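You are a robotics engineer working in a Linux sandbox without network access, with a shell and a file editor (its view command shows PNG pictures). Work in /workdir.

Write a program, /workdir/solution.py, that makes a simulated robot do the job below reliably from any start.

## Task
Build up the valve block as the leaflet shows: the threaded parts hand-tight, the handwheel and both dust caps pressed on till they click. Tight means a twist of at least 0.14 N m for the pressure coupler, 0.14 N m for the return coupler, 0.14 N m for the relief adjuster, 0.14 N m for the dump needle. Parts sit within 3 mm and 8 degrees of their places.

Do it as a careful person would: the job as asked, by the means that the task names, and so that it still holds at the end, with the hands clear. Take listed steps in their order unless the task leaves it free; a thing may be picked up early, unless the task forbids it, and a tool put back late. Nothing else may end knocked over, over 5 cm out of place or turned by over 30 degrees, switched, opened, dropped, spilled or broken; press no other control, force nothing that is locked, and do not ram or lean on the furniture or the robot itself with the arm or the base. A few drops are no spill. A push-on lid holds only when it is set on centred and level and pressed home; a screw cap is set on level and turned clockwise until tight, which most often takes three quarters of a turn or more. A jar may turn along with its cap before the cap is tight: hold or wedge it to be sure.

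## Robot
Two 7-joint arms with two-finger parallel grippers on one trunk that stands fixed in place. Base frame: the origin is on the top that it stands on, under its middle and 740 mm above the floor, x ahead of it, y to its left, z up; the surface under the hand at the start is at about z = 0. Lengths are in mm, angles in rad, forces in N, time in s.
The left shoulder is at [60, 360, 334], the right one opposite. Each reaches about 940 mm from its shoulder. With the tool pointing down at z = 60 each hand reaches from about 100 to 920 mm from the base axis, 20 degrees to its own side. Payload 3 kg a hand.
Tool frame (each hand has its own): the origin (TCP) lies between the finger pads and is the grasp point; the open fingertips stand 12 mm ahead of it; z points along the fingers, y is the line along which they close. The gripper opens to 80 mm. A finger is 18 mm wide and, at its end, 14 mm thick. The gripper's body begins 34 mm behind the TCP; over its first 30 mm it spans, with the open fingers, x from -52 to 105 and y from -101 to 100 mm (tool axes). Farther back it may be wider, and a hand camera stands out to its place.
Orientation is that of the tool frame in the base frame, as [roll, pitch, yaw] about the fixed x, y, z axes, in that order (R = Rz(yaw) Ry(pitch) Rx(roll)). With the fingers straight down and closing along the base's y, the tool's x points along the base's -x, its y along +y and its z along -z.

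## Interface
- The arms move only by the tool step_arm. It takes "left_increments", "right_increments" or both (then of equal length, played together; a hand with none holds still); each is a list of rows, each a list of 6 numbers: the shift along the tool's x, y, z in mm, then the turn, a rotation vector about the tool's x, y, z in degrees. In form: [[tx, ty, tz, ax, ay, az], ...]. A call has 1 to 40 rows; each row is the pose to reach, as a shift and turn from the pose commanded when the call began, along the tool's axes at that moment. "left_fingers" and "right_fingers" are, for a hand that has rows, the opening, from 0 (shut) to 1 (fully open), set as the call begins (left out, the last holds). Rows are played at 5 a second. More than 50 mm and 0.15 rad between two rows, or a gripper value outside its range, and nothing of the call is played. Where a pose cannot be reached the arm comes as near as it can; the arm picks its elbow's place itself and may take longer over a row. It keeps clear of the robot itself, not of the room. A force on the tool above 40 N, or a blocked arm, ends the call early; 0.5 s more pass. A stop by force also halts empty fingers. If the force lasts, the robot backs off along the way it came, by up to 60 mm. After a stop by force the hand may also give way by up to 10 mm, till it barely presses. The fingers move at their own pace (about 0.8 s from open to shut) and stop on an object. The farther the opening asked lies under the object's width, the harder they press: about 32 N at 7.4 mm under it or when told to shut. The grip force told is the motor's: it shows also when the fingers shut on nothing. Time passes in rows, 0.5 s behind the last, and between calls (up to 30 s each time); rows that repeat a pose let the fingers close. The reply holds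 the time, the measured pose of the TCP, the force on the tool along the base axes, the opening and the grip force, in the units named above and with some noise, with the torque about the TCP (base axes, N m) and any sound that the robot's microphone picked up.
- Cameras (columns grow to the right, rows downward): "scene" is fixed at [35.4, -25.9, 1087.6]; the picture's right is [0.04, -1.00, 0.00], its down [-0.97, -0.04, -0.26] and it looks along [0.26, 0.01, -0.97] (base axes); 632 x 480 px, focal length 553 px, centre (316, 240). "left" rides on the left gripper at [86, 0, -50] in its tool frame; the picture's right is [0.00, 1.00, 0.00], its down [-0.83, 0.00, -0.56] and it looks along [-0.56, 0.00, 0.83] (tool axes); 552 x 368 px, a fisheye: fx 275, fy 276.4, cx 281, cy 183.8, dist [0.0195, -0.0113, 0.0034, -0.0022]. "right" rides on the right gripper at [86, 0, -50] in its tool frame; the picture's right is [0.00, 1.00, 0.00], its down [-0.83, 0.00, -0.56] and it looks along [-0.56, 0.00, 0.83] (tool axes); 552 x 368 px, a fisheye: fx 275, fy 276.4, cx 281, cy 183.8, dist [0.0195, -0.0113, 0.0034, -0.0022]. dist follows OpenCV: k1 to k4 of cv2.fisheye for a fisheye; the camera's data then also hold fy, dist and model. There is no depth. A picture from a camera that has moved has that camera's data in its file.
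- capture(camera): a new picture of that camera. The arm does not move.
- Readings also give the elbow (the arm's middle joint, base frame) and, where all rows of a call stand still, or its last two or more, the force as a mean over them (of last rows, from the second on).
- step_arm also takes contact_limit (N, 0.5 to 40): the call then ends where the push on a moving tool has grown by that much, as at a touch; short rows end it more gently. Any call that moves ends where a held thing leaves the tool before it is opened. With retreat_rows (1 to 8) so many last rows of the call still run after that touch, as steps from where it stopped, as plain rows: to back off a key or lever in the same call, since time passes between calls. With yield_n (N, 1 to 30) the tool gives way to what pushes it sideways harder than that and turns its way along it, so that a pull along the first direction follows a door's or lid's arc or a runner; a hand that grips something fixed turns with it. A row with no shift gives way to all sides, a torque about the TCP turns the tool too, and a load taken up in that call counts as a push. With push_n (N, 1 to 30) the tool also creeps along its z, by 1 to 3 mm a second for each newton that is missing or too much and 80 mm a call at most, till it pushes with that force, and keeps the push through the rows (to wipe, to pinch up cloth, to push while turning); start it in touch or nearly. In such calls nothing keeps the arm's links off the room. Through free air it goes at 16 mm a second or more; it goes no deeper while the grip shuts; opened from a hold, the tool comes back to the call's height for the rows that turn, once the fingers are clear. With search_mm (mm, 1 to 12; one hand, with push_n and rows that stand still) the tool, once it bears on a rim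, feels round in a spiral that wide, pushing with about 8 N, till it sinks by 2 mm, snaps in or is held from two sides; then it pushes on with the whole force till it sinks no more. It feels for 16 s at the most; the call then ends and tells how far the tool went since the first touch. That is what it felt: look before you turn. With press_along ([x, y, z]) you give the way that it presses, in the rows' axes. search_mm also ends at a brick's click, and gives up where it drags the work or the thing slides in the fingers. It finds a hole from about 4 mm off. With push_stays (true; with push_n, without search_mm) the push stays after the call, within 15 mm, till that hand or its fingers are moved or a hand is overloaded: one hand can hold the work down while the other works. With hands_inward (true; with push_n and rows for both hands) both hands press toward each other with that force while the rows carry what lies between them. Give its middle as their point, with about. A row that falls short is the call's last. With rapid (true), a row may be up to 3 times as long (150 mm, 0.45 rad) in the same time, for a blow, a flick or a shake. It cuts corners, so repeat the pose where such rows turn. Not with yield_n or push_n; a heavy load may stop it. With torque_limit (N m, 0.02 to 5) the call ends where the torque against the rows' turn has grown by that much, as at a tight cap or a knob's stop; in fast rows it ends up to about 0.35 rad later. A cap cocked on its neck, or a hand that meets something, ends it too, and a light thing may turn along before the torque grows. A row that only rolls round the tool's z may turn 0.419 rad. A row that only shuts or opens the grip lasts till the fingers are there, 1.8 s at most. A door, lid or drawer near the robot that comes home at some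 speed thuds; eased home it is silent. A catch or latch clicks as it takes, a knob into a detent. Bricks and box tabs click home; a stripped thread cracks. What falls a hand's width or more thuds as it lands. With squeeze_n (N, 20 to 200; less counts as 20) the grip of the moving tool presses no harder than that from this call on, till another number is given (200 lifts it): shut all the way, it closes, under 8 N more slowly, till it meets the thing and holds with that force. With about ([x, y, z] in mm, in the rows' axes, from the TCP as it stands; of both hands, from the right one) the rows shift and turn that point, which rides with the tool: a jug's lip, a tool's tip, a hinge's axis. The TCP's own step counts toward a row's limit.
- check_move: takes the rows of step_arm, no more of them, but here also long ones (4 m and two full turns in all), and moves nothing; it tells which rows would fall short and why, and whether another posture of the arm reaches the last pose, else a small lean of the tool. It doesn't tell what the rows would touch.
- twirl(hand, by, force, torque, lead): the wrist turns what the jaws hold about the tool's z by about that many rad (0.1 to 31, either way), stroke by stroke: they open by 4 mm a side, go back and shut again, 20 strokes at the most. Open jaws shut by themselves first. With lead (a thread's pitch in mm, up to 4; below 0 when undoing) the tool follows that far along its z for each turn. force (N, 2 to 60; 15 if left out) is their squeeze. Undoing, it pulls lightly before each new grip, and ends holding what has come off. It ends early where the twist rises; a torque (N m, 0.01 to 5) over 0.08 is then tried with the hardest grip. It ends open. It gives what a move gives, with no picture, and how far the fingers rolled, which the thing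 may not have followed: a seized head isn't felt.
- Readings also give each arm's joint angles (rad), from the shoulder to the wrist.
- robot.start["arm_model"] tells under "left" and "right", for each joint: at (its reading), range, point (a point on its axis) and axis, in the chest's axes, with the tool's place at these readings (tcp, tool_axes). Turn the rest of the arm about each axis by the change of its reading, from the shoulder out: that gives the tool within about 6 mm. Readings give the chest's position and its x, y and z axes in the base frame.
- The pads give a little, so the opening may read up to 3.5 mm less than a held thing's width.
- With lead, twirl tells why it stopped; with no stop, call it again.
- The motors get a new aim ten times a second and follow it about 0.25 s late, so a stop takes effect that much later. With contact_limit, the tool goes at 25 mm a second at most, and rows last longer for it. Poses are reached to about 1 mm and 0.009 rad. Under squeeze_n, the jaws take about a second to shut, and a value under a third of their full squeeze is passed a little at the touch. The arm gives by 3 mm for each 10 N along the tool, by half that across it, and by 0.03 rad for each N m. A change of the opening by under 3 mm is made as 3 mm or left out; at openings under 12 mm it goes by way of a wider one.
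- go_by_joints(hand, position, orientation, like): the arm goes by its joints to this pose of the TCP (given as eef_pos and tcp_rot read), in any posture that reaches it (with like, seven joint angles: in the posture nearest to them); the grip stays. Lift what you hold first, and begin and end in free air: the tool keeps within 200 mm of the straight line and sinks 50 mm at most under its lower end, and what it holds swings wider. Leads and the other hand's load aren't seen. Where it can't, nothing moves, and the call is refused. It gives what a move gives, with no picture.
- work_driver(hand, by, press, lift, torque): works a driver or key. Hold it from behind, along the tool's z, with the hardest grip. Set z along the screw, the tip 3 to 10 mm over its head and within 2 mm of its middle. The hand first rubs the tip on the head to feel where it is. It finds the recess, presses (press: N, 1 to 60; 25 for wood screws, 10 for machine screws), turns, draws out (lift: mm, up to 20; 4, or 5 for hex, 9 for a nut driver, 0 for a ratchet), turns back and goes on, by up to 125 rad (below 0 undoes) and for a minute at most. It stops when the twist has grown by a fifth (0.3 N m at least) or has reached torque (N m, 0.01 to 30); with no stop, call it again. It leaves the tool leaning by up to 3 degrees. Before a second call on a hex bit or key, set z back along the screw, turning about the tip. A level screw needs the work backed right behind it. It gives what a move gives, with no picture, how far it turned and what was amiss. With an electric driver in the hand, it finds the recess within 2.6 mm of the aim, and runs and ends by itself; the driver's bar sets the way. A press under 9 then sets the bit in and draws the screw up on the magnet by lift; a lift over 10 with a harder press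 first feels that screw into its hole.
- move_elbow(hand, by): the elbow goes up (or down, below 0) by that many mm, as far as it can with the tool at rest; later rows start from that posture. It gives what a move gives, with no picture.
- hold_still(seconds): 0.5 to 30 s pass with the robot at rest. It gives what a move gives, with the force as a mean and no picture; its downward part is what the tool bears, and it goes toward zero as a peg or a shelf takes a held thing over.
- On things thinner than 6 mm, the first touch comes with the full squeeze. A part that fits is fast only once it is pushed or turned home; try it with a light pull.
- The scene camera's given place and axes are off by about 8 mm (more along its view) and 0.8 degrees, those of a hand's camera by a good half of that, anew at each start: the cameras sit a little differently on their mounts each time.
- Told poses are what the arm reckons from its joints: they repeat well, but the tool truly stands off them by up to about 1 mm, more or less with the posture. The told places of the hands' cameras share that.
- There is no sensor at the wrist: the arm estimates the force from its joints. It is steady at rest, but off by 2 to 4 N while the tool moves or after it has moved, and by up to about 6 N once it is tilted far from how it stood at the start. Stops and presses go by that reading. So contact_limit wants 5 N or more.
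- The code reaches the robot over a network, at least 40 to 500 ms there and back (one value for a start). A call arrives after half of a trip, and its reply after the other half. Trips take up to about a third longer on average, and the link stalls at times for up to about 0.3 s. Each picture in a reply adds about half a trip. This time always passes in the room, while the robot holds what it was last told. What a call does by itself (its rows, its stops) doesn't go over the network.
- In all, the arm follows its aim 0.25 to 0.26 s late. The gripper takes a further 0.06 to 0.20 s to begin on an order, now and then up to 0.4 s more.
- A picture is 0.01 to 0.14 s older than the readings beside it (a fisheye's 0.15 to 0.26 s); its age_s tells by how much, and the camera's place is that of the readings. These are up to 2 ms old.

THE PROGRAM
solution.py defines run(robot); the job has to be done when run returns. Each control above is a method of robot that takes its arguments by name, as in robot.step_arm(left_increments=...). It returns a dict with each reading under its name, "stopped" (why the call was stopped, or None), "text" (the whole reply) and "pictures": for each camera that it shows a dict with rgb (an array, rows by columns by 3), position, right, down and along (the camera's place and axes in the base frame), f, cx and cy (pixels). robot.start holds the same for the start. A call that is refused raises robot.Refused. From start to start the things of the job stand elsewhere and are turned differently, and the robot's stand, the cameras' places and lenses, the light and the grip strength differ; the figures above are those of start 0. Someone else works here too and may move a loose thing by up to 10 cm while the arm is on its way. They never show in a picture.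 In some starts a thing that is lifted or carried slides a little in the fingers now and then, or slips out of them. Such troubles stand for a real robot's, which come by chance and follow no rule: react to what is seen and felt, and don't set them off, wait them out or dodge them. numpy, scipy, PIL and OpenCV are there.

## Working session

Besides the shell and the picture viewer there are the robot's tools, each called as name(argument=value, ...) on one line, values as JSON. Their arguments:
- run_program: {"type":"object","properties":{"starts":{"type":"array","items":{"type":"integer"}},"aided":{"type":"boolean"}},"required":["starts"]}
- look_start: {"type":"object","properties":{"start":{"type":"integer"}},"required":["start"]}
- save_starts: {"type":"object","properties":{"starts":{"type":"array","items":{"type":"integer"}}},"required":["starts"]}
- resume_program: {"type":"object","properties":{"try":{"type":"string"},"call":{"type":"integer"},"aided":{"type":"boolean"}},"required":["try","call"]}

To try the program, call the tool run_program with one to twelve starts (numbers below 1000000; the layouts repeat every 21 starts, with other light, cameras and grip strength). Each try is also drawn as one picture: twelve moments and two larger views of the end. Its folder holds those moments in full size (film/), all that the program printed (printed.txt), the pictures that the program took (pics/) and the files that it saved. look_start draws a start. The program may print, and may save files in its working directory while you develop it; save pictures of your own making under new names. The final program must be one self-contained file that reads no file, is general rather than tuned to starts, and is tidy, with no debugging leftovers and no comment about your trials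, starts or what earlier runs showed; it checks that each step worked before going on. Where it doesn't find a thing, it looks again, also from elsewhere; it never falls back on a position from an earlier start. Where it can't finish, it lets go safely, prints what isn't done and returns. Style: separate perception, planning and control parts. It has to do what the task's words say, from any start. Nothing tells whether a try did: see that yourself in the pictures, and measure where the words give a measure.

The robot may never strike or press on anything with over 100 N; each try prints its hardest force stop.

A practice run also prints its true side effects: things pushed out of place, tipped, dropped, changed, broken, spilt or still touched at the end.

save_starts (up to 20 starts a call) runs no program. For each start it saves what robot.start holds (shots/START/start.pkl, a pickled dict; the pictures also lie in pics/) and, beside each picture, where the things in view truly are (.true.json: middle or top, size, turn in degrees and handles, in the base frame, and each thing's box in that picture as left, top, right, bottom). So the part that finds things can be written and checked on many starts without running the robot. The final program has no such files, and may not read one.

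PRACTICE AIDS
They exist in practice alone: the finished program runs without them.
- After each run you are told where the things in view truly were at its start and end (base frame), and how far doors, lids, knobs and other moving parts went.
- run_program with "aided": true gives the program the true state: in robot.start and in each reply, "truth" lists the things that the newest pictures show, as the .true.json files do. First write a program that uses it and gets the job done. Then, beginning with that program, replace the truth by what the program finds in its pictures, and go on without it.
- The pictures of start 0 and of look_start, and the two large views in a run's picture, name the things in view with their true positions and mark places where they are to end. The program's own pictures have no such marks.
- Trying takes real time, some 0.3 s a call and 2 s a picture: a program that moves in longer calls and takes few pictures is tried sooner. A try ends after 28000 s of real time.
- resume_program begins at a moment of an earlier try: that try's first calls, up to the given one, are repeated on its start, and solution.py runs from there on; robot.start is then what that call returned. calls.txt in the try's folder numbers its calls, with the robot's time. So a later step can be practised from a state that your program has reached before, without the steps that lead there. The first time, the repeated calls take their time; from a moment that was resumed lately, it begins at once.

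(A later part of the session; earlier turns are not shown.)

```bash
cd /workdir && ls -la . src dev && wc -l src/*.py && cat src/00_head.py src/10_parts.py
```

```text
.:
total 3112
drwxr-xr-x 10 agent agent    4096 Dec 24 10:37 .
drwxr-xr-x 22 root  root     4096 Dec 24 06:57 ..
-rw-r--r--  1 agent agent    9498 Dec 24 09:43 cal.pkl
drwxr-xr-x  2 agent agent    4096 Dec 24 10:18 dev
-rw-r--r--  1 agent agent    1128 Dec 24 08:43 g1.py
-rw-r--r--  1 agent agent    1783 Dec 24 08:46 g2.py
-rw-r--r--  1 agent agent    3504 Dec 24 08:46 g3.py
-rw-r--r--  1 agent agent    1058 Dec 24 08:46 g4.py
-rw-r--r--  1 agent agent   54134 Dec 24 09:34 layouts.pkl
-rw-r--r--  1 agent agent    2867 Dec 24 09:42 lib.py
-rw-r--r--  1 agent agent    1620 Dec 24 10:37 m1.py
-rw-r--r--  1 agent agent    8909 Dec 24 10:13 o0.pkl
-rw-r--r--  1 agent agent    8747 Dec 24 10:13 o1.pkl
-rw-r--r--  1 agent agent     802 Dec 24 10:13 o1.txt
-rw-r--r--  1 agent agent    1021 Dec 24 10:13 o2.txt
-rw-r--r--  1 agent agent    1127 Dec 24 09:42 p1.py
-rw-r--r--  1 agent agent     262 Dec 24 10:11 p10.py
-rw-r--r--  1 agent agent    1321 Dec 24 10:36 p11.py
-rw-r--r--  1 agent agent     667 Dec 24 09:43 p2.py
-rw-r--r--  1 agent agent    1951 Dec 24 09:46 p3.py
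-rw-r--r--  1 agent agent     625 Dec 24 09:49 p4.py
-rw-r--r--  1 agent agent     444 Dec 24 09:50 p5.py
-rw-r--r--  1 agent agent    1384 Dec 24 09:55 p6.py
-rw-r--r--  1 agent agent     888 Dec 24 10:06 p7.py
-rw-r--r--  1 agent agent     922 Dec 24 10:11 p8.py
-rw-r--r--  1 agent agent    2080 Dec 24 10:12 p9.py
drwxr-xr-x  2 agent agent    4096 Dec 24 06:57 pics
-rw-r--r--  1 agent agent    1037 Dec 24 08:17 prof.py
drwxr-xr-x 37 agent agent    4096 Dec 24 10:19 runs
-rw-r--r--  1 agent agent     458 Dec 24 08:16 sheet.py
drwxr-xr-x 42 agent agent    4096 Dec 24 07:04 shots
-rw-r--r--  1 agent agent     942 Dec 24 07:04 show.py
-rw-r--r--  1 agent agent  102593 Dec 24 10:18 solution.py
drwxr-xr-x  2 agent agent    4096 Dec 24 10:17 src
drwxr-xr-x  2 agent agent    4096 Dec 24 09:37 src_old
drwxr-xr-x  3 agent agent    4096 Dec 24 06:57 start0
-rw-r--r--  1 agent agent    1499 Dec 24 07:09 t1.py
-rw-r--r--  1 agent agent    1368 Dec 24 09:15 t10.py
-rw-r--r--  1 agent agent     901 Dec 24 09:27 t11.py
-rw-r--r--  1 agent agent     297 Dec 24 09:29 t12.py
-rw-r--r--  1 agent agent    1179 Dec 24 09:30 t13.py
-rw-r--r--  1 agent agent    1768 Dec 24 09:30 t14.py
-rw-r--r--  1 agent agent     801 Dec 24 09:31 t15.py
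-rw-r--r--  1 agent agent     159 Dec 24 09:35 t16.py
-rw-r--r--  1 agent agent     775 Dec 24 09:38 t17.py
-rw-r--r--  1 agent agent     700 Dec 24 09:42 t18.py
-rw-r--r--  1 agent agent    1034 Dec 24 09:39 t19.py
-rw-r--r--  1 agent agent    3039 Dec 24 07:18 t2.py
-rw-r--r--  1 agent agent    1025 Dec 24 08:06 t3.py
-rw-r--r--  1 agent agent    1208 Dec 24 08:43 t4.py
-rw-r--r--  1 agent agent     360 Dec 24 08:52 t5.py
-rw-r--r--  1 agent agent     228 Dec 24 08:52 t6.py
-rw-r--r--  1 agent agent    2131 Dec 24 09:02 t7.py
-rw-r--r--  1 agent agent    1856 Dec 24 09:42 t8.py
-rw-r--r--  1 agent agent     700 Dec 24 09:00 t9.py
-rw-r--r--  1 agent agent 2774539 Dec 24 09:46 tints.pkl
drwxr-xr-x  2 agent agent    4096 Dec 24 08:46 v

dev:
total 96
drwxr-xr-x  2 agent agent 4096 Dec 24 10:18 .
drwxr-xr-x 10 agent agent 4096 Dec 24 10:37 ..
-rw-r--r--  1 agent agent 2034 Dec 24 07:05 base.py
-rw-r--r--  1 agent agent 1828 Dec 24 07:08 cam.py
-rw-r--r--  1 agent agent 1027 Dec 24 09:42 d1.py
-rw-r--r--  1 agent agent 4038 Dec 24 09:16 d2.py
-rw-r--r--  1 agent agent 1182 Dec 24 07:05 e1.py
-rw-r--r--  1 agent agent 1190 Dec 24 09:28 e10.py
-rw-r--r--  1 agent agent 1100 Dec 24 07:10 e2.py
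-rw-r--r--  1 agent agent 1977 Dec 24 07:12 e3.py
-rw-r--r--  1 agent agent  918 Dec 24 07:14 e4.py
-rw-r--r--  1 agent agent 4798 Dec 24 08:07 e5.py
-rw-r--r--  1 agent agent 3060 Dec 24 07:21 e6.py
-rw-r--r--  1 agent agent 2033 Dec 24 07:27 e7.py
-rw-r--r--  1 agent agent 4596 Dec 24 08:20 e8.py
-rw-r--r--  1 agent agent 5086 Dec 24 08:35 e9.py
-rw-r--r--  1 agent agent 1691 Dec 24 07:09 kin.py
-rw-r--r--  1 agent agent 4201 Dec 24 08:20 rig0.py
-rw-r--r--  1 agent agent 4335 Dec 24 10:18 w1.py

src:
total 124
drwxr-xr-x  2 agent agent  4096 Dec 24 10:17 .
drwxr-xr-x 10 agent agent  4096 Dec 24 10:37 ..
-rw-r--r--  1 agent agent  5356 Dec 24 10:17 00_head.py
-rw-r--r--  1 agent agent 10676 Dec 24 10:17 10_parts.py
-rw-r--r--  1 agent agent  8172 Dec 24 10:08 20_view.py
-rw-r--r--  1 agent agent  6129 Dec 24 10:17 25_scene.py
-rw-r--r--  1 agent agent 17207 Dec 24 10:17 30_match.py
-rw-r--r--  1 agent agent 11456 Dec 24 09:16 40_kin.py
-rw-r--r--  1 agent agent 18342 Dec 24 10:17 45_plan.py
-rw-r--r--  1 agent agent  5572 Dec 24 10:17 50_rig.py
-rw-r--r--  1 agent agent  5935 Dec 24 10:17 60_look.py
-rw-r--r--  1 agent agent  5988 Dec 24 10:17 70_work.py
-rw-r--r--  1 agent agent  3425 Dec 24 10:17 80_job.py
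  146 src/00_head.py
  231 src/10_parts.py
  148 src/20_view.py
  118 src/25_scene.py
  301 src/30_match.py
  219 src/40_kin.py
  337 src/45_plan.py
  130 src/50_rig.py
  119 src/60_look.py
  118 src/70_work.py
   88 src/80_job.py
 1955 total
"""Builds up the valve block as its leaflet shows.

Layout of this file: geometry and the catalogue of parts, perception, planning, control, the job.
Lengths are in mm, in the robot's base frame unless a name says otherwise; angles in degrees,
joint angles in rad.
"""
from contextlib import contextmanager
from copy import deepcopy
from dataclasses import dataclass, field
from functools import lru_cache
from itertools import product

import cv2
import numpy as np
from scipy import ndimage
from scipy.optimize import least_squares
from scipy.sparse.csgraph import dijkstra
from scipy.spatial.transform import Rotation

HANDS = ("left", "right")
UP = np.array([0.0, 0.0, 1.0])
DOWN = np.diag([-1.0, 1.0, -1.0])            # fingers down, hand camera on the robot's side
RANDOM = np.random.default_rng(0)


class Trouble(Exception):
    """A step did not work out; the message says which and how."""


# ======================================================================================
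# Geometry
# ======================================================================================

def turn(axis, degrees):
    """The rotation about x, y or z by this angle, or the rotations by these angles."""
    return Rotation.from_rotvec(np.multiply.outer(np.radians(degrees), np.eye(3)["xyz".index(axis)])).as_matrix()


def unit(v):
    v = np.asarray(v, float)
    return v / np.maximum(np.linalg.norm(v, axis=-1, keepdims=True), 1e-9)


def nearest_rotation(matrix):
    u, _, vt = np.linalg.svd(matrix)
    return u @ vt


def frame_along(axis):
    """A rotation whose third column is this axis, and whose second column is level."""
    side = np.cross(UP, axis)
    side = unit(side) if np.linalg.norm(side) > 1e-4 else np.array([0.0, 1.0, 0.0])
    return np.column_stack([np.cross(side, axis), side, axis])


def angle_between(a, b):
    return float(np.degrees(np.arccos(np.clip(unit(a) @ unit(b), -1, 1))))


@dataclass
class Pose:
    p: np.ndarray
    R: np.ndarray

    def __matmul__(self, other):
        return Pose(self.p + self.R @ other.p, self.R @ other.R)

    def apply(self, points):
        return np.asarray(points, float) @ self.R.T + self.p

    def inverse(self):
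        return Pose(-self.R.T @ self.p, self.R.T)

    def shifted(self, by):
        return Pose(self.p + by, self.R)

    @property
    def z(self):
        return self.R[:, 2]


@dataclass
class Solid:
    """A box with rounded upright edges; with the largest rounding it is a cylinder."""
    pose: Pose
    half: tuple
    rounding: float = 0.0

    def grown(self, by):
        return Solid(self.pose, tuple(half + by for half in self.half), self.rounding + by)


def box(frame, low, high, rounding=0.0):
    low, high = np.array(low, float), np.array(high, float)
    return Solid(Pose(frame.apply((low + high) / 2), frame.R), tuple((high - low) / 2), rounding)


def cylinder(frame, radius, low, high):
    return box(frame, (-radius, -radius, low), (radius, radius, high), radius)


def level(x, y, z=0.0, yaw=0.0):
    return Pose(np.array([x, y, z], float), turn("z", yaw))


def distance_to(solids, points):
    """Signed distance from each point to the nearest of the solids."""
    nearest = np.full(points.shape[:-1], np.inf)
    for solid in solids:
        local = np.abs((points - solid.pose.p) @ solid.pose.R) - solid.half
        x, y, z = local[..., 0] + solid.rounding, local[..., 1] + solid.rounding, local[..., 2]
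        flat = np.hypot(np.maximum(x, 0), np.maximum(y, 0)) + np.minimum(np.maximum(x, y), 0) - solid.rounding
        gap = np.hypot(np.maximum(flat, 0), np.maximum(z, 0)) + np.minimum(np.maximum(flat, z), 0)
        nearest = np.minimum(nearest, gap)
    return nearest


def first_hit(solids, origin, rays):
    """How far each unit ray goes till it meets one of the solids, and which one it meets."""
    depth, which = np.full(rays.shape[:-1], np.inf), np.full(rays.shape[:-1], -1)
    for index, solid in enumerate(solids):
        start, way = (origin - solid.pose.p) @ solid.pose.R, rays @ solid.pose.R + 1e-12
        a, b = (-start - solid.half) / way, (-start + solid.half) / way
        enter, leave = np.minimum(a, b), np.maximum(a, b)
        enter = np.maximum(np.maximum(enter[..., 0], enter[..., 1]), enter[..., 2])
        leave = np.minimum(np.minimum(leave[..., 0], leave[..., 1]), leave[..., 2])
        if solid.rounding == solid.half[0]:
            flat = way[..., 0] ** 2 + way[..., 1] ** 2
            middle = -(way[..., 0] * start[..., 0] + way[..., 1] * start[..., 1]) / flat
            outside = start[..., 0] ** 2 + start[..., 1] ** 2 - solid.rounding ** 2
            chord = np.sqrt(np.maximum(middle ** 2 - outside / flat, 0))
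            enter, leave = np.maximum(enter, middle - chord), np.minimum(leave, middle + chord)
        met = (enter < leave) & (enter > 0) & (enter < depth)
        depth[met], which[met] = enter[met], index
    return depth, which


def in_sight(solids, eye, points, slack=1.5):
    """Which points have none of the solids between them and the eye."""
    towards = points - eye
    return first_hit(solids, eye, unit(towards))[0] > np.linalg.norm(towards, axis=-1) - slack


def grid(*axes):
    """All combinations of the values along each axis, one to a row."""
    return np.stack(np.meshgrid(*axes, indexing="ij"), -1).reshape(-1, len(axes)).astype(float)


# ======================================================================================
# The catalogue: parts, fixtures and the leaflet's steps
# ======================================================================================

@dataclass(frozen=True, eq=False)
class Kind:
    """A sort of part: a stack of round bands from its foot up."""
    name: str
    finish: str
    bands: tuple                             # each as top and radius, and its finish if that differs
    grip: float                              # the height at which the fingers take it best
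    spots: tuple = (None, None)              # radius and finish of a disc on its foot, and on its top
    hexagon: int = -1                        # the band that is six-sided; its radius is to the flats
    lean: float = 0.0                        # when it lies, its top end sinks by this angle
    reversible: bool = False                 # both its ends are alike

    @property
    def height(self):
        return self.bands[-1][0]

    @property
    def radius(self):
        return max(radius for _, _, radius in self.sections())

    @property
    def size(self):
        """How far it reaches from its centre."""
        return np.hypot(self.radius, self.height / 2)

    def sections(self):
        """Bottom, top and outermost radius of each band."""
        bottoms = [0] + [band[0] for band in self.bands]
        return [(bottom, top, radius / np.cos(np.pi / 6) if index == self.hexagon else radius)
                for index, (bottom, (top, radius, *_)) in enumerate(zip(bottoms, self.bands))]

    def radius_at(self, heights):
        tops, radii = np.array([band[:2] for band in self.bands]).T
        return radii[np.minimum(np.searchsorted(tops, heights), len(tops) - 1)]

    def resting(self, floor_point, yaw, tilt):
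        """Its pose when it rests with its middle over this point, tilted so far towards this yaw."""
        R = turn("z", yaw) @ turn("y", tilt)
        ends = np.array([section[:2] for section in self.sections()]) - self.height / 2
        depth = (np.array([[band[1]] for band in self.bands]) * np.hypot(*R[:2, 2]) - ends * R[2, 2]).max()
        return Pose(floor_point + depth * UP - R[:, 2] * self.height / 2, R)


CHECK_POPPET = Kind("check poppet", "steel", ((2, 5), (12, 7), (42, 3.5)), 36, lean=7)
RELIEF_POPPET = Kind("relief poppet", "brass", ((2, 6), (12, 8.5), (42, 4.5)), 36, lean=8)
CHECK_SPRING = Kind("check spring", "coil", ((32, 6.8),), 26, spots=((4.3, "coil"),) * 2, reversible=True)
RELIEF_SPRING = Kind("relief spring", "red", ((32, 8.3),), 26, spots=((5.3, "red"),) * 2, reversible=True)
PRESSURE_COUPLER = Kind("pressure coupler", "brass", ((9, 10), (24, 13.5), (32, 12), (56, 15), (66, 12, "steel")), 46,
                        spots=((7.5, "black"), (8.5, "black")), hexagon=1)
RETURN_COUPLER = Kind("return coupler", "steel", ((9, 10), (24, 13.5), (37, 12), (56, 9)), 39,
                      spots=((7.5, "black"), (4.8, "black")), hexagon=1, lean=7)
ADJUSTER = Kind("relief adjuster", "black", ((9, 11.5), (38, 16)), 34, spots=(None, (7.5, "red")))
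NEEDLE = Kind("dump needle", "steel", ((7, 2.5), (17, 9), (32, 12), (44, 8), (56, 5)), 35, hexagon=2)
WHEEL = Kind("dump handwheel", "yellow", ((17, 20),), 15, spots=((5.3, "yellow"), (6.8, "black")))
RED_CAP = Kind("pressure dust cap", "red", ((18, 15.2),), 15, spots=((12.3, "red"), None))
BLUE_CAP = Kind("return dust cap", "blue", ((19, 12.5), (23, 13.3)), 17, spots=((9.5, "blue"), None))

PORTS = {"P": (28, 36, 10.4), "T": (28, -36, 10.4), "RELIEF": (-28, 36, 12), "DUMP": (-28, -36, 9.6)}


@dataclass(frozen=True)
class Step:
    """A part to be fitted: its foot is brought down to `entry`, and ends at the height `home`."""
    kind: Kind
    port: str
    fastening: str
    entry: float
    home: float

    def __str__(self):
        return f"{self.kind.name} at {self.port}"


STEPS = (
    Step(CHECK_POPPET, "P", "none", 38, 30), Step(CHECK_POPPET, "T", "none", 38, 30),
    Step(RELIEF_POPPET, "RELIEF", "none", 38, 30),
    Step(CHECK_SPRING, "P", "none", 48, 42), Step(CHECK_SPRING, "T", "none", 48, 42),
    Step(RELIEF_SPRING, "RELIEF", "none", 48, 42),
    Step(PRESSURE_COUPLER, "P", "screw", 56, 50.5), Step(RETURN_COUPLER, "T", "screw", 56, 50.5),
    Step(ADJUSTER, "RELIEF", "screw", 56, 51), Step(NEEDLE, "DUMP", "screw", 47, 42),
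    Step(WHEEL, "DUMP", "press", 88, 86),
    Step(RED_CAP, "P", "press", 106, 104), Step(BLUE_CAP, "T", "press", 90, 88),
)
KINDS = tuple(dict.fromkeys(step.kind for step in STEPS))
TIGHT = 0.25                                 # N m; safely over the 0.14 that the leaflet asks for
THREAD_PITCH = 1.5
PRESS_FORCE = 30
ATTEMPTS = 6
PROBES = (0, 1.2, -1.2, 2.4, -2.4)


@dataclass(frozen=True, eq=False)
class Fixture:
    """A box that stands on the bench, with holes (x, y, radius) in its top."""
    name: str
    size: tuple                              # half its length, half its width, its height
    corner: float
    aside: float                             # how far to the left of the block its place is
    holes: tuple


BLOCK = Fixture("valve block", (57.5, 72.5, 60), 6, 0, tuple(PORTS.values()))
POPPET_BOARD = Fixture("poppet board", (55, 85, 20), 10, 235,
                       tuple((x, y, r) for x in (28, -28) for y, r in ((55, 7.7), (0, 7.7), (-55, 9.2))))
COUPLER_BOARD = Fixture("coupler board", (62, 75, 24), 10, -235,
                        ((32, 38, 10.7), (32, -38, 10.7), (-32, 38, 12.2), (-32, -38, 9.7)))
FIXTURES = (BLOCK, POPPET_BOARD, COUPLER_BOARD)
LEAFLET_WIDTH, LEAFLET_HEIGHT, LEAFLET_LEAN = 420, 297, 27
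WORK_AREA = ((-290, -600, 0), (330, 600, 0))  # corners, from the block, of what the hands can serve of the bench
LOOSE_HEIGHT = 78                            # no loose part stands taller than this


@dataclass(eq=False)
class Item:
    """A part as it was seen: the pose of its foot, with z along the part."""
    kind: Kind
    pose: Pose
    support: float = 0.0                     # how much of the pictures it accounts for
    match: float = 0.0                       # that as a share of what it would at best

    @property
    def centre(self):
        return self.pose.apply((0, 0, self.kind.height / 2))

    @property
    def tilt(self):
        return angle_between(self.pose.z, UP)

    @property
    def lies(self):
        return 35 < self.tilt < 145

    def reversed(self):
        return Item(self.kind, self.pose @ Pose(self.kind.height * UP, turn("y", 180)), self.support, self.match)

    def solids(self):
        return [cylinder(self.pose, radius, bottom, top) for bottom, top, radius in self.kind.sections()]

    def hull(self):
        return cylinder(self.pose, self.kind.radius, 0, self.kind.height)


def lacking(items):
    """The kinds of which the job takes more than there are among these parts."""
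    return [kind for kind in KINDS if sum(item.kind is kind for item in items) < sum(step.kind is kind for step in STEPS)]


@dataclass
class Bench:
    """What is known of the things on the bench."""
    block: Pose = None
    leaflet: Pose = None                     # the middle of its lower edge, x pointing behind it
    loose: list = field(default_factory=list)
    fitted: list = field(default_factory=list)

    def unfitted(self):
        return lacking(self.fitted)

    def missing(self):
        return lacking(self.fitted + self.loose)

    def place(self, fixture):
        return self.block @ level(0, fixture.aside)

    def seat(self, step, height):
        return self.block @ level(*PORTS[step.port][:2], height)

    def mouth(self, step):
        """The height of the topmost thing at a step's port."""
        port = self.seat(step, 0).p[:2]
        return max([BLOCK.size[2]] + [item.pose.p[2] + item.kind.height for item in self.fitted
                                      if np.linalg.norm(item.pose.p[:2] - port) < 10])

    def bodies(self):
        """The block, the boards and the block's base plate."""
        solids = [box(self.place(f), (-f.size[0], -f.size[1], 0), f.size, f.corner) for f in FIXTURES]
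        return solids + [box(self.block, (-72.5, -112.5, 0), (72.5, 112.5, 10))]

    def hardware(self):
        """The clamps and bolts that hold the block."""
        block = self.block
        return ([box(block, (-12.5, -95, 10), (12.5, 95, 27))]
                + [cylinder(block @ level(0, y), 6, 10, 33) for y in (-83.5, 83.5)]
                + [cylinder(block @ level(x, y), 7, 10, 16) for x, y in grid((-63.5, 63.5), (-103.5, 103.5))])

    def stand(self, margin=0.0):
        """The leaflet and its stand."""
        face, side = Pose(self.leaflet.p, self.leaflet.R @ turn("y", LEAFLET_LEAN)), LEAFLET_WIDTH / 2 + margin
        return [box(face, (-margin, -side, -20), (60, side, LEAFLET_HEIGHT + margin)),
                box(self.leaflet, (60, -side, 0), (195 + margin, side, 120))]

    def furniture(self):
        """The sign on its post at the bench's far corner, and the things on the next bench."""
        return [box(self.block, (410, -900, 0), (900, -190, 720)), box(self.block, (-400, -2000, 0), (500, -950, 320))]

    def mat(self):
        return box(self.block, (-370, -670, -200), (440, 655, 200))

    def holes(self):
        return [cylinder(self.place(f) @ level(x, y), radius + 2, f.size[2] - 1, f.size[2] + 1)
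                for f in FIXTURES for x, y, radius in f.holes]

    def prints(self):
        """Where there are coloured marks that are no parts: on the leaflet and on the block."""
        return self.stand(8) + [box(self.block, (-60, -75, 12), (60, 75, 61))]

    def fixed(self):
        return self.bodies() + self.hardware() + (self.stand() if self.leaflet else [])

    def parts(self, without=None):
        return [solid for item in self.loose + self.fitted if item is not without for solid in item.solids()]

    def obstacles(self, without=None):
        if self.leaflet is None:
            return [box(level(0, 0), (-500, -1500, 0), (1500, 1500, LEAFLET_HEIGHT)),
                    box(level(0, 0), (650, -1500, 0), (1500, 100, 720))]
        return (self.bodies() + self.hardware() + self.stand(6) + self.furniture()
                + [item.hull() for item in self.loose if item is not without]
                + [solid for item in self.fitted if item is not without for solid in item.solids()
                   if solid.pose.p[2] + solid.half[2] > BLOCK.size[2]])

    def floor(self, points):
        """The height of what a part would stand on at these places."""
        above = np.c_[points[:, :2], np.full(len(points), 100.0)]
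        return 100 - np.minimum(first_hit(self.bodies(), above, np.tile(-UP, (len(points), 1)))[0], 100)
```

```bash
cd /workdir && cat src/20_view.py src/25_scene.py
```

```text
# ======================================================================================
# Perception: pictures, and fitting outlines to their edges
# ======================================================================================

FINGER_CORNERS = (grid((-9, 9), (0, 14), (-8, 11)),
                  np.r_[grid((-10, 10), (3, 16), (-5,)), grid((-11, 11), (12, 31), (-25, -40))])


def sample(image, pixels):
    """The image's values at these places, which may lie between pixels; zero outside."""
    flat = np.ascontiguousarray(pixels, np.float32).reshape(1, -1, 2)
    pieces = [cv2.remap(image, flat[:, i:i + 30000], None, cv2.INTER_LINEAR)[0] for i in range(0, flat.shape[1], 30000)]
    return np.concatenate(pieces or [image[0, :0]]).reshape(pixels.shape[:-1] + image.shape[2:]).astype(np.float32)


class View:
    """A picture of a hand's fisheye camera, with the pose of that camera."""

    def __init__(self, hand, picture, tool, mount, opening):
        self.hand, self.tool, self.camera = hand, tool, tool @ mount
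        self.focal, self.centre = np.float32([picture["f"], picture["fy"]]), np.float32([picture["cx"], picture["cy"]])
        self.fisheye = np.float32(picture["dist"])
        self.fine = cv2.GaussianBlur(np.asarray(picture["rgb"], np.uint16) * 256, (0, 0), 0.7)
        self.grain = max(float(np.median(np.linalg.norm(np.diff(self.rgb[::4], axis=1), axis=-1))), 0.8)
        self.open = self._open_part(opening)

    @property
    def rgb(self):
        return self.fine.astype(np.float32) / 256

    def colours(self, pixels):
        return sample(self.fine, pixels) / 256

    def _stretch(self, angle):
        """How much farther from the picture's middle the lens puts a ray than its angle alone would."""
        square, (k1, k2, k3, k4) = np.minimum(angle * angle, 1.7), self.fisheye
        return 1 + square * (k1 + square * (k2 + square * (k3 + square * k4)))

    def lens(self, points):
        """Pixels of points that are given in the camera's own frame."""
        x, y, z = points[..., 0], points[..., 1], points[..., 2]
        aside = np.sqrt(x * x + y * y + 1e-9)
        angle = np.arctan2(aside, z)
        scale, pixels = angle * self._stretch(angle) / aside, np.empty(x.shape + (2,), x.dtype)
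        pixels[..., 0] = x * scale * self.focal[0] + self.centre[0]
        pixels[..., 1] = y * scale * self.focal[1] + self.centre[1]
        return pixels

    def project(self, points):
        return self.lens(np.float32(points @ self.camera.R) - np.float32(self.camera.p @ self.camera.R))

    def rays(self, pixels):
        flat = (pixels - self.centre) / self.focal
        angle = bent = np.maximum(np.linalg.norm(flat, axis=-1, keepdims=True), 1e-9)
        for _ in range(3):
            angle = bent / self._stretch(angle)
        return np.concatenate([flat * np.sin(angle) / bent, np.cos(angle)], -1) @ self.camera.R.T

    def _open_part(self, opening):
        """Marks the pixels that lie within the lens's circle and show nothing of the hand."""
        rows, columns = np.indices(self.fine.shape[:2])
        mask = (np.hypot(columns - self.centre[0], rows - self.centre[1]) < 1.02 * self.focal[0]).astype(np.uint8)
        mask[-30:] = 0
        for side, corners in product((1, -1), FINGER_CORNERS):
            pixels = self.project(self.tool.apply((corners + (0, opening / 2, 0)) * (1, side, 1)))
            cv2.fillConvexPoly(mask, cv2.convexHull(np.int32(pixels + 0.5)), 0)
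        return cv2.erode(mask, np.ones((5, 5)), borderValue=0)

    def sees(self, points, solids=()):
        """Which points lie in the open part of the picture with none of the solids before them."""
        return in_sight(solids, self.camera.p, points) & (sample(self.open, self.project(points)) > 0.5)

    def edges_near(self, pixels, normals, reach):
        """For each pixel the offset along its normal to the best edge, and a weight for it."""
        offsets = np.arange(-reach - 2, reach + 2.01, 0.5)
        line_of = pixels[:, None] + offsets[:, None] * normals[:, None]
        before, after = (self.colours(line_of + side * normals[:, None, ::-1] * (1, -1)) for side in (-1, 1))
        profile, offsets = before + after, offsets[2:-2]
        across, along = (profile[:, 2:] - profile[:, :-2]) / 2, (after - before)[:, 1:-1] / 2
        strength = np.maximum(np.linalg.norm(across, axis=-1) - np.linalg.norm(along, axis=-1), 0) / self.grain
        before, here, after = strength[:, :-2], strength[:, 1:-1], strength[:, 2:]
        merit = np.sqrt(here) * ((here >= before) & (here > after)) * np.exp(-0.5 * (offsets / reach) ** 2)
        best = (np.arange(len(pixels)), merit.argmax(1))
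        shift = 0.25 * (after - before)[best] / np.maximum((2 * here - before - after)[best], 1e-6)
        return offsets[best[1]] + np.clip(shift, -0.25, 0.25), np.clip((merit[best] ** 2 - 1.2) / 4, 0, 1)


def ring(radius, z, x=0.0, y=0.0, step=2.5):
    """An outline is an array of points, each with its tangent. This one is a level circle."""
    angles = np.linspace(0, 2 * np.pi, max(8, int(2 * np.pi * radius / step)), endpoint=False)
    c, s, zero = np.cos(angles), np.sin(angles), np.zeros_like(angles)
    return np.c_[x + radius * c, y + radius * s, zero + z, -s, c, zero]


def line(start, end, step=5.0):
    way = np.subtract(end, start)
    count = max(1, round(np.linalg.norm(way) / step))
    return np.c_[start + way * (np.arange(count)[:, None] + 0.5) / count, np.tile(unit(way), (count, 1))]


def rectangle(half_x, half_y, z, corner):
    """The straight sides of a level rectangle whose corners are cut."""
    return np.vstack([line((s * half_x, corner - half_y, z), (s * half_x, half_y - corner, z)) for s in (1, -1)]
                     + [line((corner - half_x, s * half_y, z), (half_x - corner, s * half_y, z)) for s in (1, -1)])


def trace(view, pose, outline):
    """Pixels and normals of an outline that stands at this pose in the camera's frame."""
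    pixels = view.lens(pose.apply(outline[:, :3]))
    along = unit(view.lens(pose.apply(outline[:, :3] + 0.2 * outline[:, 3:])) - pixels)
    return pixels, along[:, ::-1] * (1, -1)


def align(views, outlines, place, guess, leeway, reaches):
    """Fit figures so that outlines fall on the edges of their views, one outline for each view.

    place(figures) gives the outlines' poses in their cameras' frames, outlines(poses) what can be seen
    of them there. Returns the figures, and for each view the share of its outline that found an edge.
    """
    figures, leeway = np.array(guess, float), np.asarray(leeway, float)
    for reach in reaches:
        poses, pulls = place(figures), []
        for view, pose, outline in zip(views, poses, outlines(poses)):
            pixels, normals = trace(view, pose, outline)
            offsets, weights = view.edges_near(pixels, normals, reach)
            pulls.append((outline[:, :3], normals, pixels + normals * offsets[:, None], weights))

        def misses(trial):
            return np.concatenate([((view.lens(pose.apply(points)) - targets) * normals).sum(1)
                                   for view, pose, (points, normals, targets, _) in zip(views, place(trial), pulls)])

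        miss, weights = misses(figures), np.concatenate([pull[3] for pull in pulls])
        slope = np.array([(misses(figures + 0.05 * step) - miss) / 0.05 for step in np.eye(len(figures))]).T
        change = np.zeros(len(figures))
        for _ in range(4):
            trust = weights / (1 + ((miss + slope @ change) / (0.35 * reach)) ** 2)
            change = -np.linalg.solve(slope.T * trust @ slope + np.diag(leeway ** -2.0),
                                      slope.T * trust @ miss + (figures - guess) * leeway ** -2.0)
        figures = figures + change
    found = np.split(weights * (np.abs(miss + slope @ change) < 1), np.cumsum([len(pull[3]) for pull in pulls])[:-1])
    return figures, np.array([share.mean() if len(share) else 0.0 for share in found])


def nudged(figures):
    """A small motion, from three shifts and a rotation vector in degrees."""
    return Pose(np.array(figures[:3], float), cv2.Rodrigues(np.radians(np.array(figures[3:6], float)))[0])


# ======================================================================================
# Perception: the block, the boards, the leaflet and the cameras' own seats
# ======================================================================================

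def fixture_outline(fixture):
    half_x, half_y, height = fixture.size
    return np.vstack([rectangle(half_x, half_y, height, fixture.corner)]
                     + [ring(radius, height, x, y) for x, y, radius in fixture.holes])


def fixture_matches(views, fixture, yaw, xs, ys):
    """For each place of a grid, how well a bright top with the fixture's dark holes is seen there."""
    cell = xs[1] - xs[0]
    span = [cell * np.arange(-((half + 12) // cell), (half + 12) // cell + 1) for half in fixture.size[:2]]
    points = (grid(*span, (0,)) @ turn("z", yaw)).reshape(len(span[0]), len(span[1]), 3)
    body = box(level(0, 0), -np.array(fixture.size), fixture.size, fixture.corner)
    holes = [cylinder(level(x, y), radius, -50, 50) for x, y, radius in fixture.holes]
    pattern = np.clip(0.5 - np.maximum(distance_to([body], points), -distance_to(holes, points)) / 4, 0, 1)
    xs, ys = (np.arange(along[0] + more[0], along[-1] + more[-1] + 1, cell) for along, more in zip((xs, ys), span))
    plane, matches = grid(xs, ys, fixture.size[2:]).reshape(len(xs), len(ys), 3), []
    for view in views:
        pixels = view.project(plane)
        match = cv2.matchTemplate(view.colours(pixels)[..., 0], pattern.astype(np.float32), cv2.TM_CCOEFF_NORMED)
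        shown = cv2.matchTemplate(sample(view.open, pixels), np.ones(pattern.shape, np.float32), cv2.TM_CCORR)
        matches.append(ndimage.maximum_filter(match * (shown > 0.8 * pattern.size), 5) + 0.2 * match)
    return np.sort(matches, 0)[-2:].transpose(1, 2, 0) @ (0.3, 0.7)


def find_block(views, cell=3):
    """Where the block stands with a board to each side of it, or None."""
    xs, ys = np.arange(120, 480, cell), np.arange(-420, 420, cell)
    best, best_match = None, 0.5
    for yaw in (0, -5, 5):
        shifts = [turn("z", yaw) @ (0, fixture.aside, 0) for fixture in FIXTURES]
        match = np.mean([fixture_matches(views, fixture, yaw, xs + shift[0], ys + shift[1])
                         for fixture, shift in zip(FIXTURES, shifts)], 0)
        if match.max() > best_match:
            best, best_match = level(*grid(xs, ys)[match.argmax()], 0, yaw), match.max()
    return best


def seen_outline(view, bench, fixtures=FIXTURES):
    """The fixtures' edges, in the block's frame, that a view shows."""
    outline = np.vstack([fixture_outline(fixture) + (0, fixture.aside, 0, 0, 0, 0) for fixture in fixtures])
    return outline[view.sees(bench.block.apply(outline[:, :3]) + UP, bench.fixed() + bench.parts())]


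def calibrate(views, bench, mounts):
    """Correct the block's place and the cameras' mounts, so that the fixtures' edges fit all views.

    Returns the typical share of the edges that were found.
    """
    outlines = [seen_outline(view, bench) for view in views]

    def unpack(figures):
        return (bench.block @ level(*figures[:2], 0, figures[2]),
                {hand: mounts[hand] @ nudged(part) for hand, part in zip(HANDS, figures[3:].reshape(2, 6))})

    def place(figures):
        block, trial = unpack(figures)
        return [(view.tool @ trial[view.hand]).inverse() @ block for view in views]

    leeway = [8, 8, 3] + [5, 5, 6, 0.6, 0.6, 0.6] * 2
    figures, shares = align(views, lambda poses: outlines, place, np.zeros(15), leeway, (14, 10, 7, 5, 3, 2, 1.5, 1.5))
    bench.block, corrected = unpack(figures)
    mounts.update(corrected)
    for view in views:
        view.camera = view.tool @ mounts[view.hand]
    return float(np.median(shares))


def block_drift(view, bench):
    """How far from its known place this view shows the block: the arm's own error in this posture."""
    outline = seen_outline(view, bench, [BLOCK])
    return align([view], lambda poses: [outline], lambda drift: [view.camera.inverse() @ bench.block.shifted(drift)],
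                 np.zeros(3), (0.3, 0.3, 0.2), (4, 2, 1.5))[0]


def leaflet_outline(inset):
    """The edges of the leaflet's face, drawn in by so much."""
    side, top = LEAFLET_WIDTH / 2 - inset, LEAFLET_HEIGHT - inset
    corners = np.array([(0, -side, inset), (0, side, inset), (0, side, top), (0, -side, top)]) @ turn("y", LEAFLET_LEAN).T
    return np.vstack([line(a, b, 20) for a, b in zip(corners, np.roll(corners, -1, 0))])


def find_leaflet(views, block):
    """Where the leaflet's white face stands out from what lies round it, or None."""
    inner, outer = leaflet_outline(14)[:, :3], leaflet_outline(-16)[:, :3]
    outer[outer[:, 2] < 0] = outer[outer[:, 2] < 0] * (0, 1, 0) + (-18, 0, 0)
    places = grid(range(80, 330, 12), range(-330, 331, 15), (0,)) + block.p
    best, best_contrast = None, 0.25
    whites = [np.percentile(view.rgb[::4, ::4, 0], 95) for view in views]
    for yaw in range(-35, 36, 5):
        means = []
        for points in (inner, outer):
            total, count = np.zeros(len(places)), np.full(len(places), 10.0)
            for view, white in zip(views, whites):
                pixels = view.project(places[:, None] + points @ turn("z", yaw).T)
                seen, brightness = sample(view.open, pixels), np.minimum(view.colours(pixels)[..., 0] / white, 1)
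                total, count = total + (seen * brightness).sum(1), count + seen.sum(1)
            means.append((total + 5) / count)
        contrast = means[0] - means[1]
        if contrast.max() > best_contrast:
            best, best_contrast = level(*places[contrast.argmax()], yaw), contrast.max()
    return best and fit_leaflet(views, best, (9, 6, 4, 3))


def fit_leaflet(views, guess, reaches):
    outline = leaflet_outline(0)

    def place(figures):
        return [view.camera.inverse() @ guess @ level(*figures[:2], 0, figures[2]) for view in views]

    seen = [outline[view.sees(guess.apply(outline[:, :3]))] for view in views]
    x, y, yaw = align(views, lambda poses: seen, place, np.zeros(3), (12, 12, 4), reaches)[0]
    return guess @ level(x, y, 0, yaw)
```

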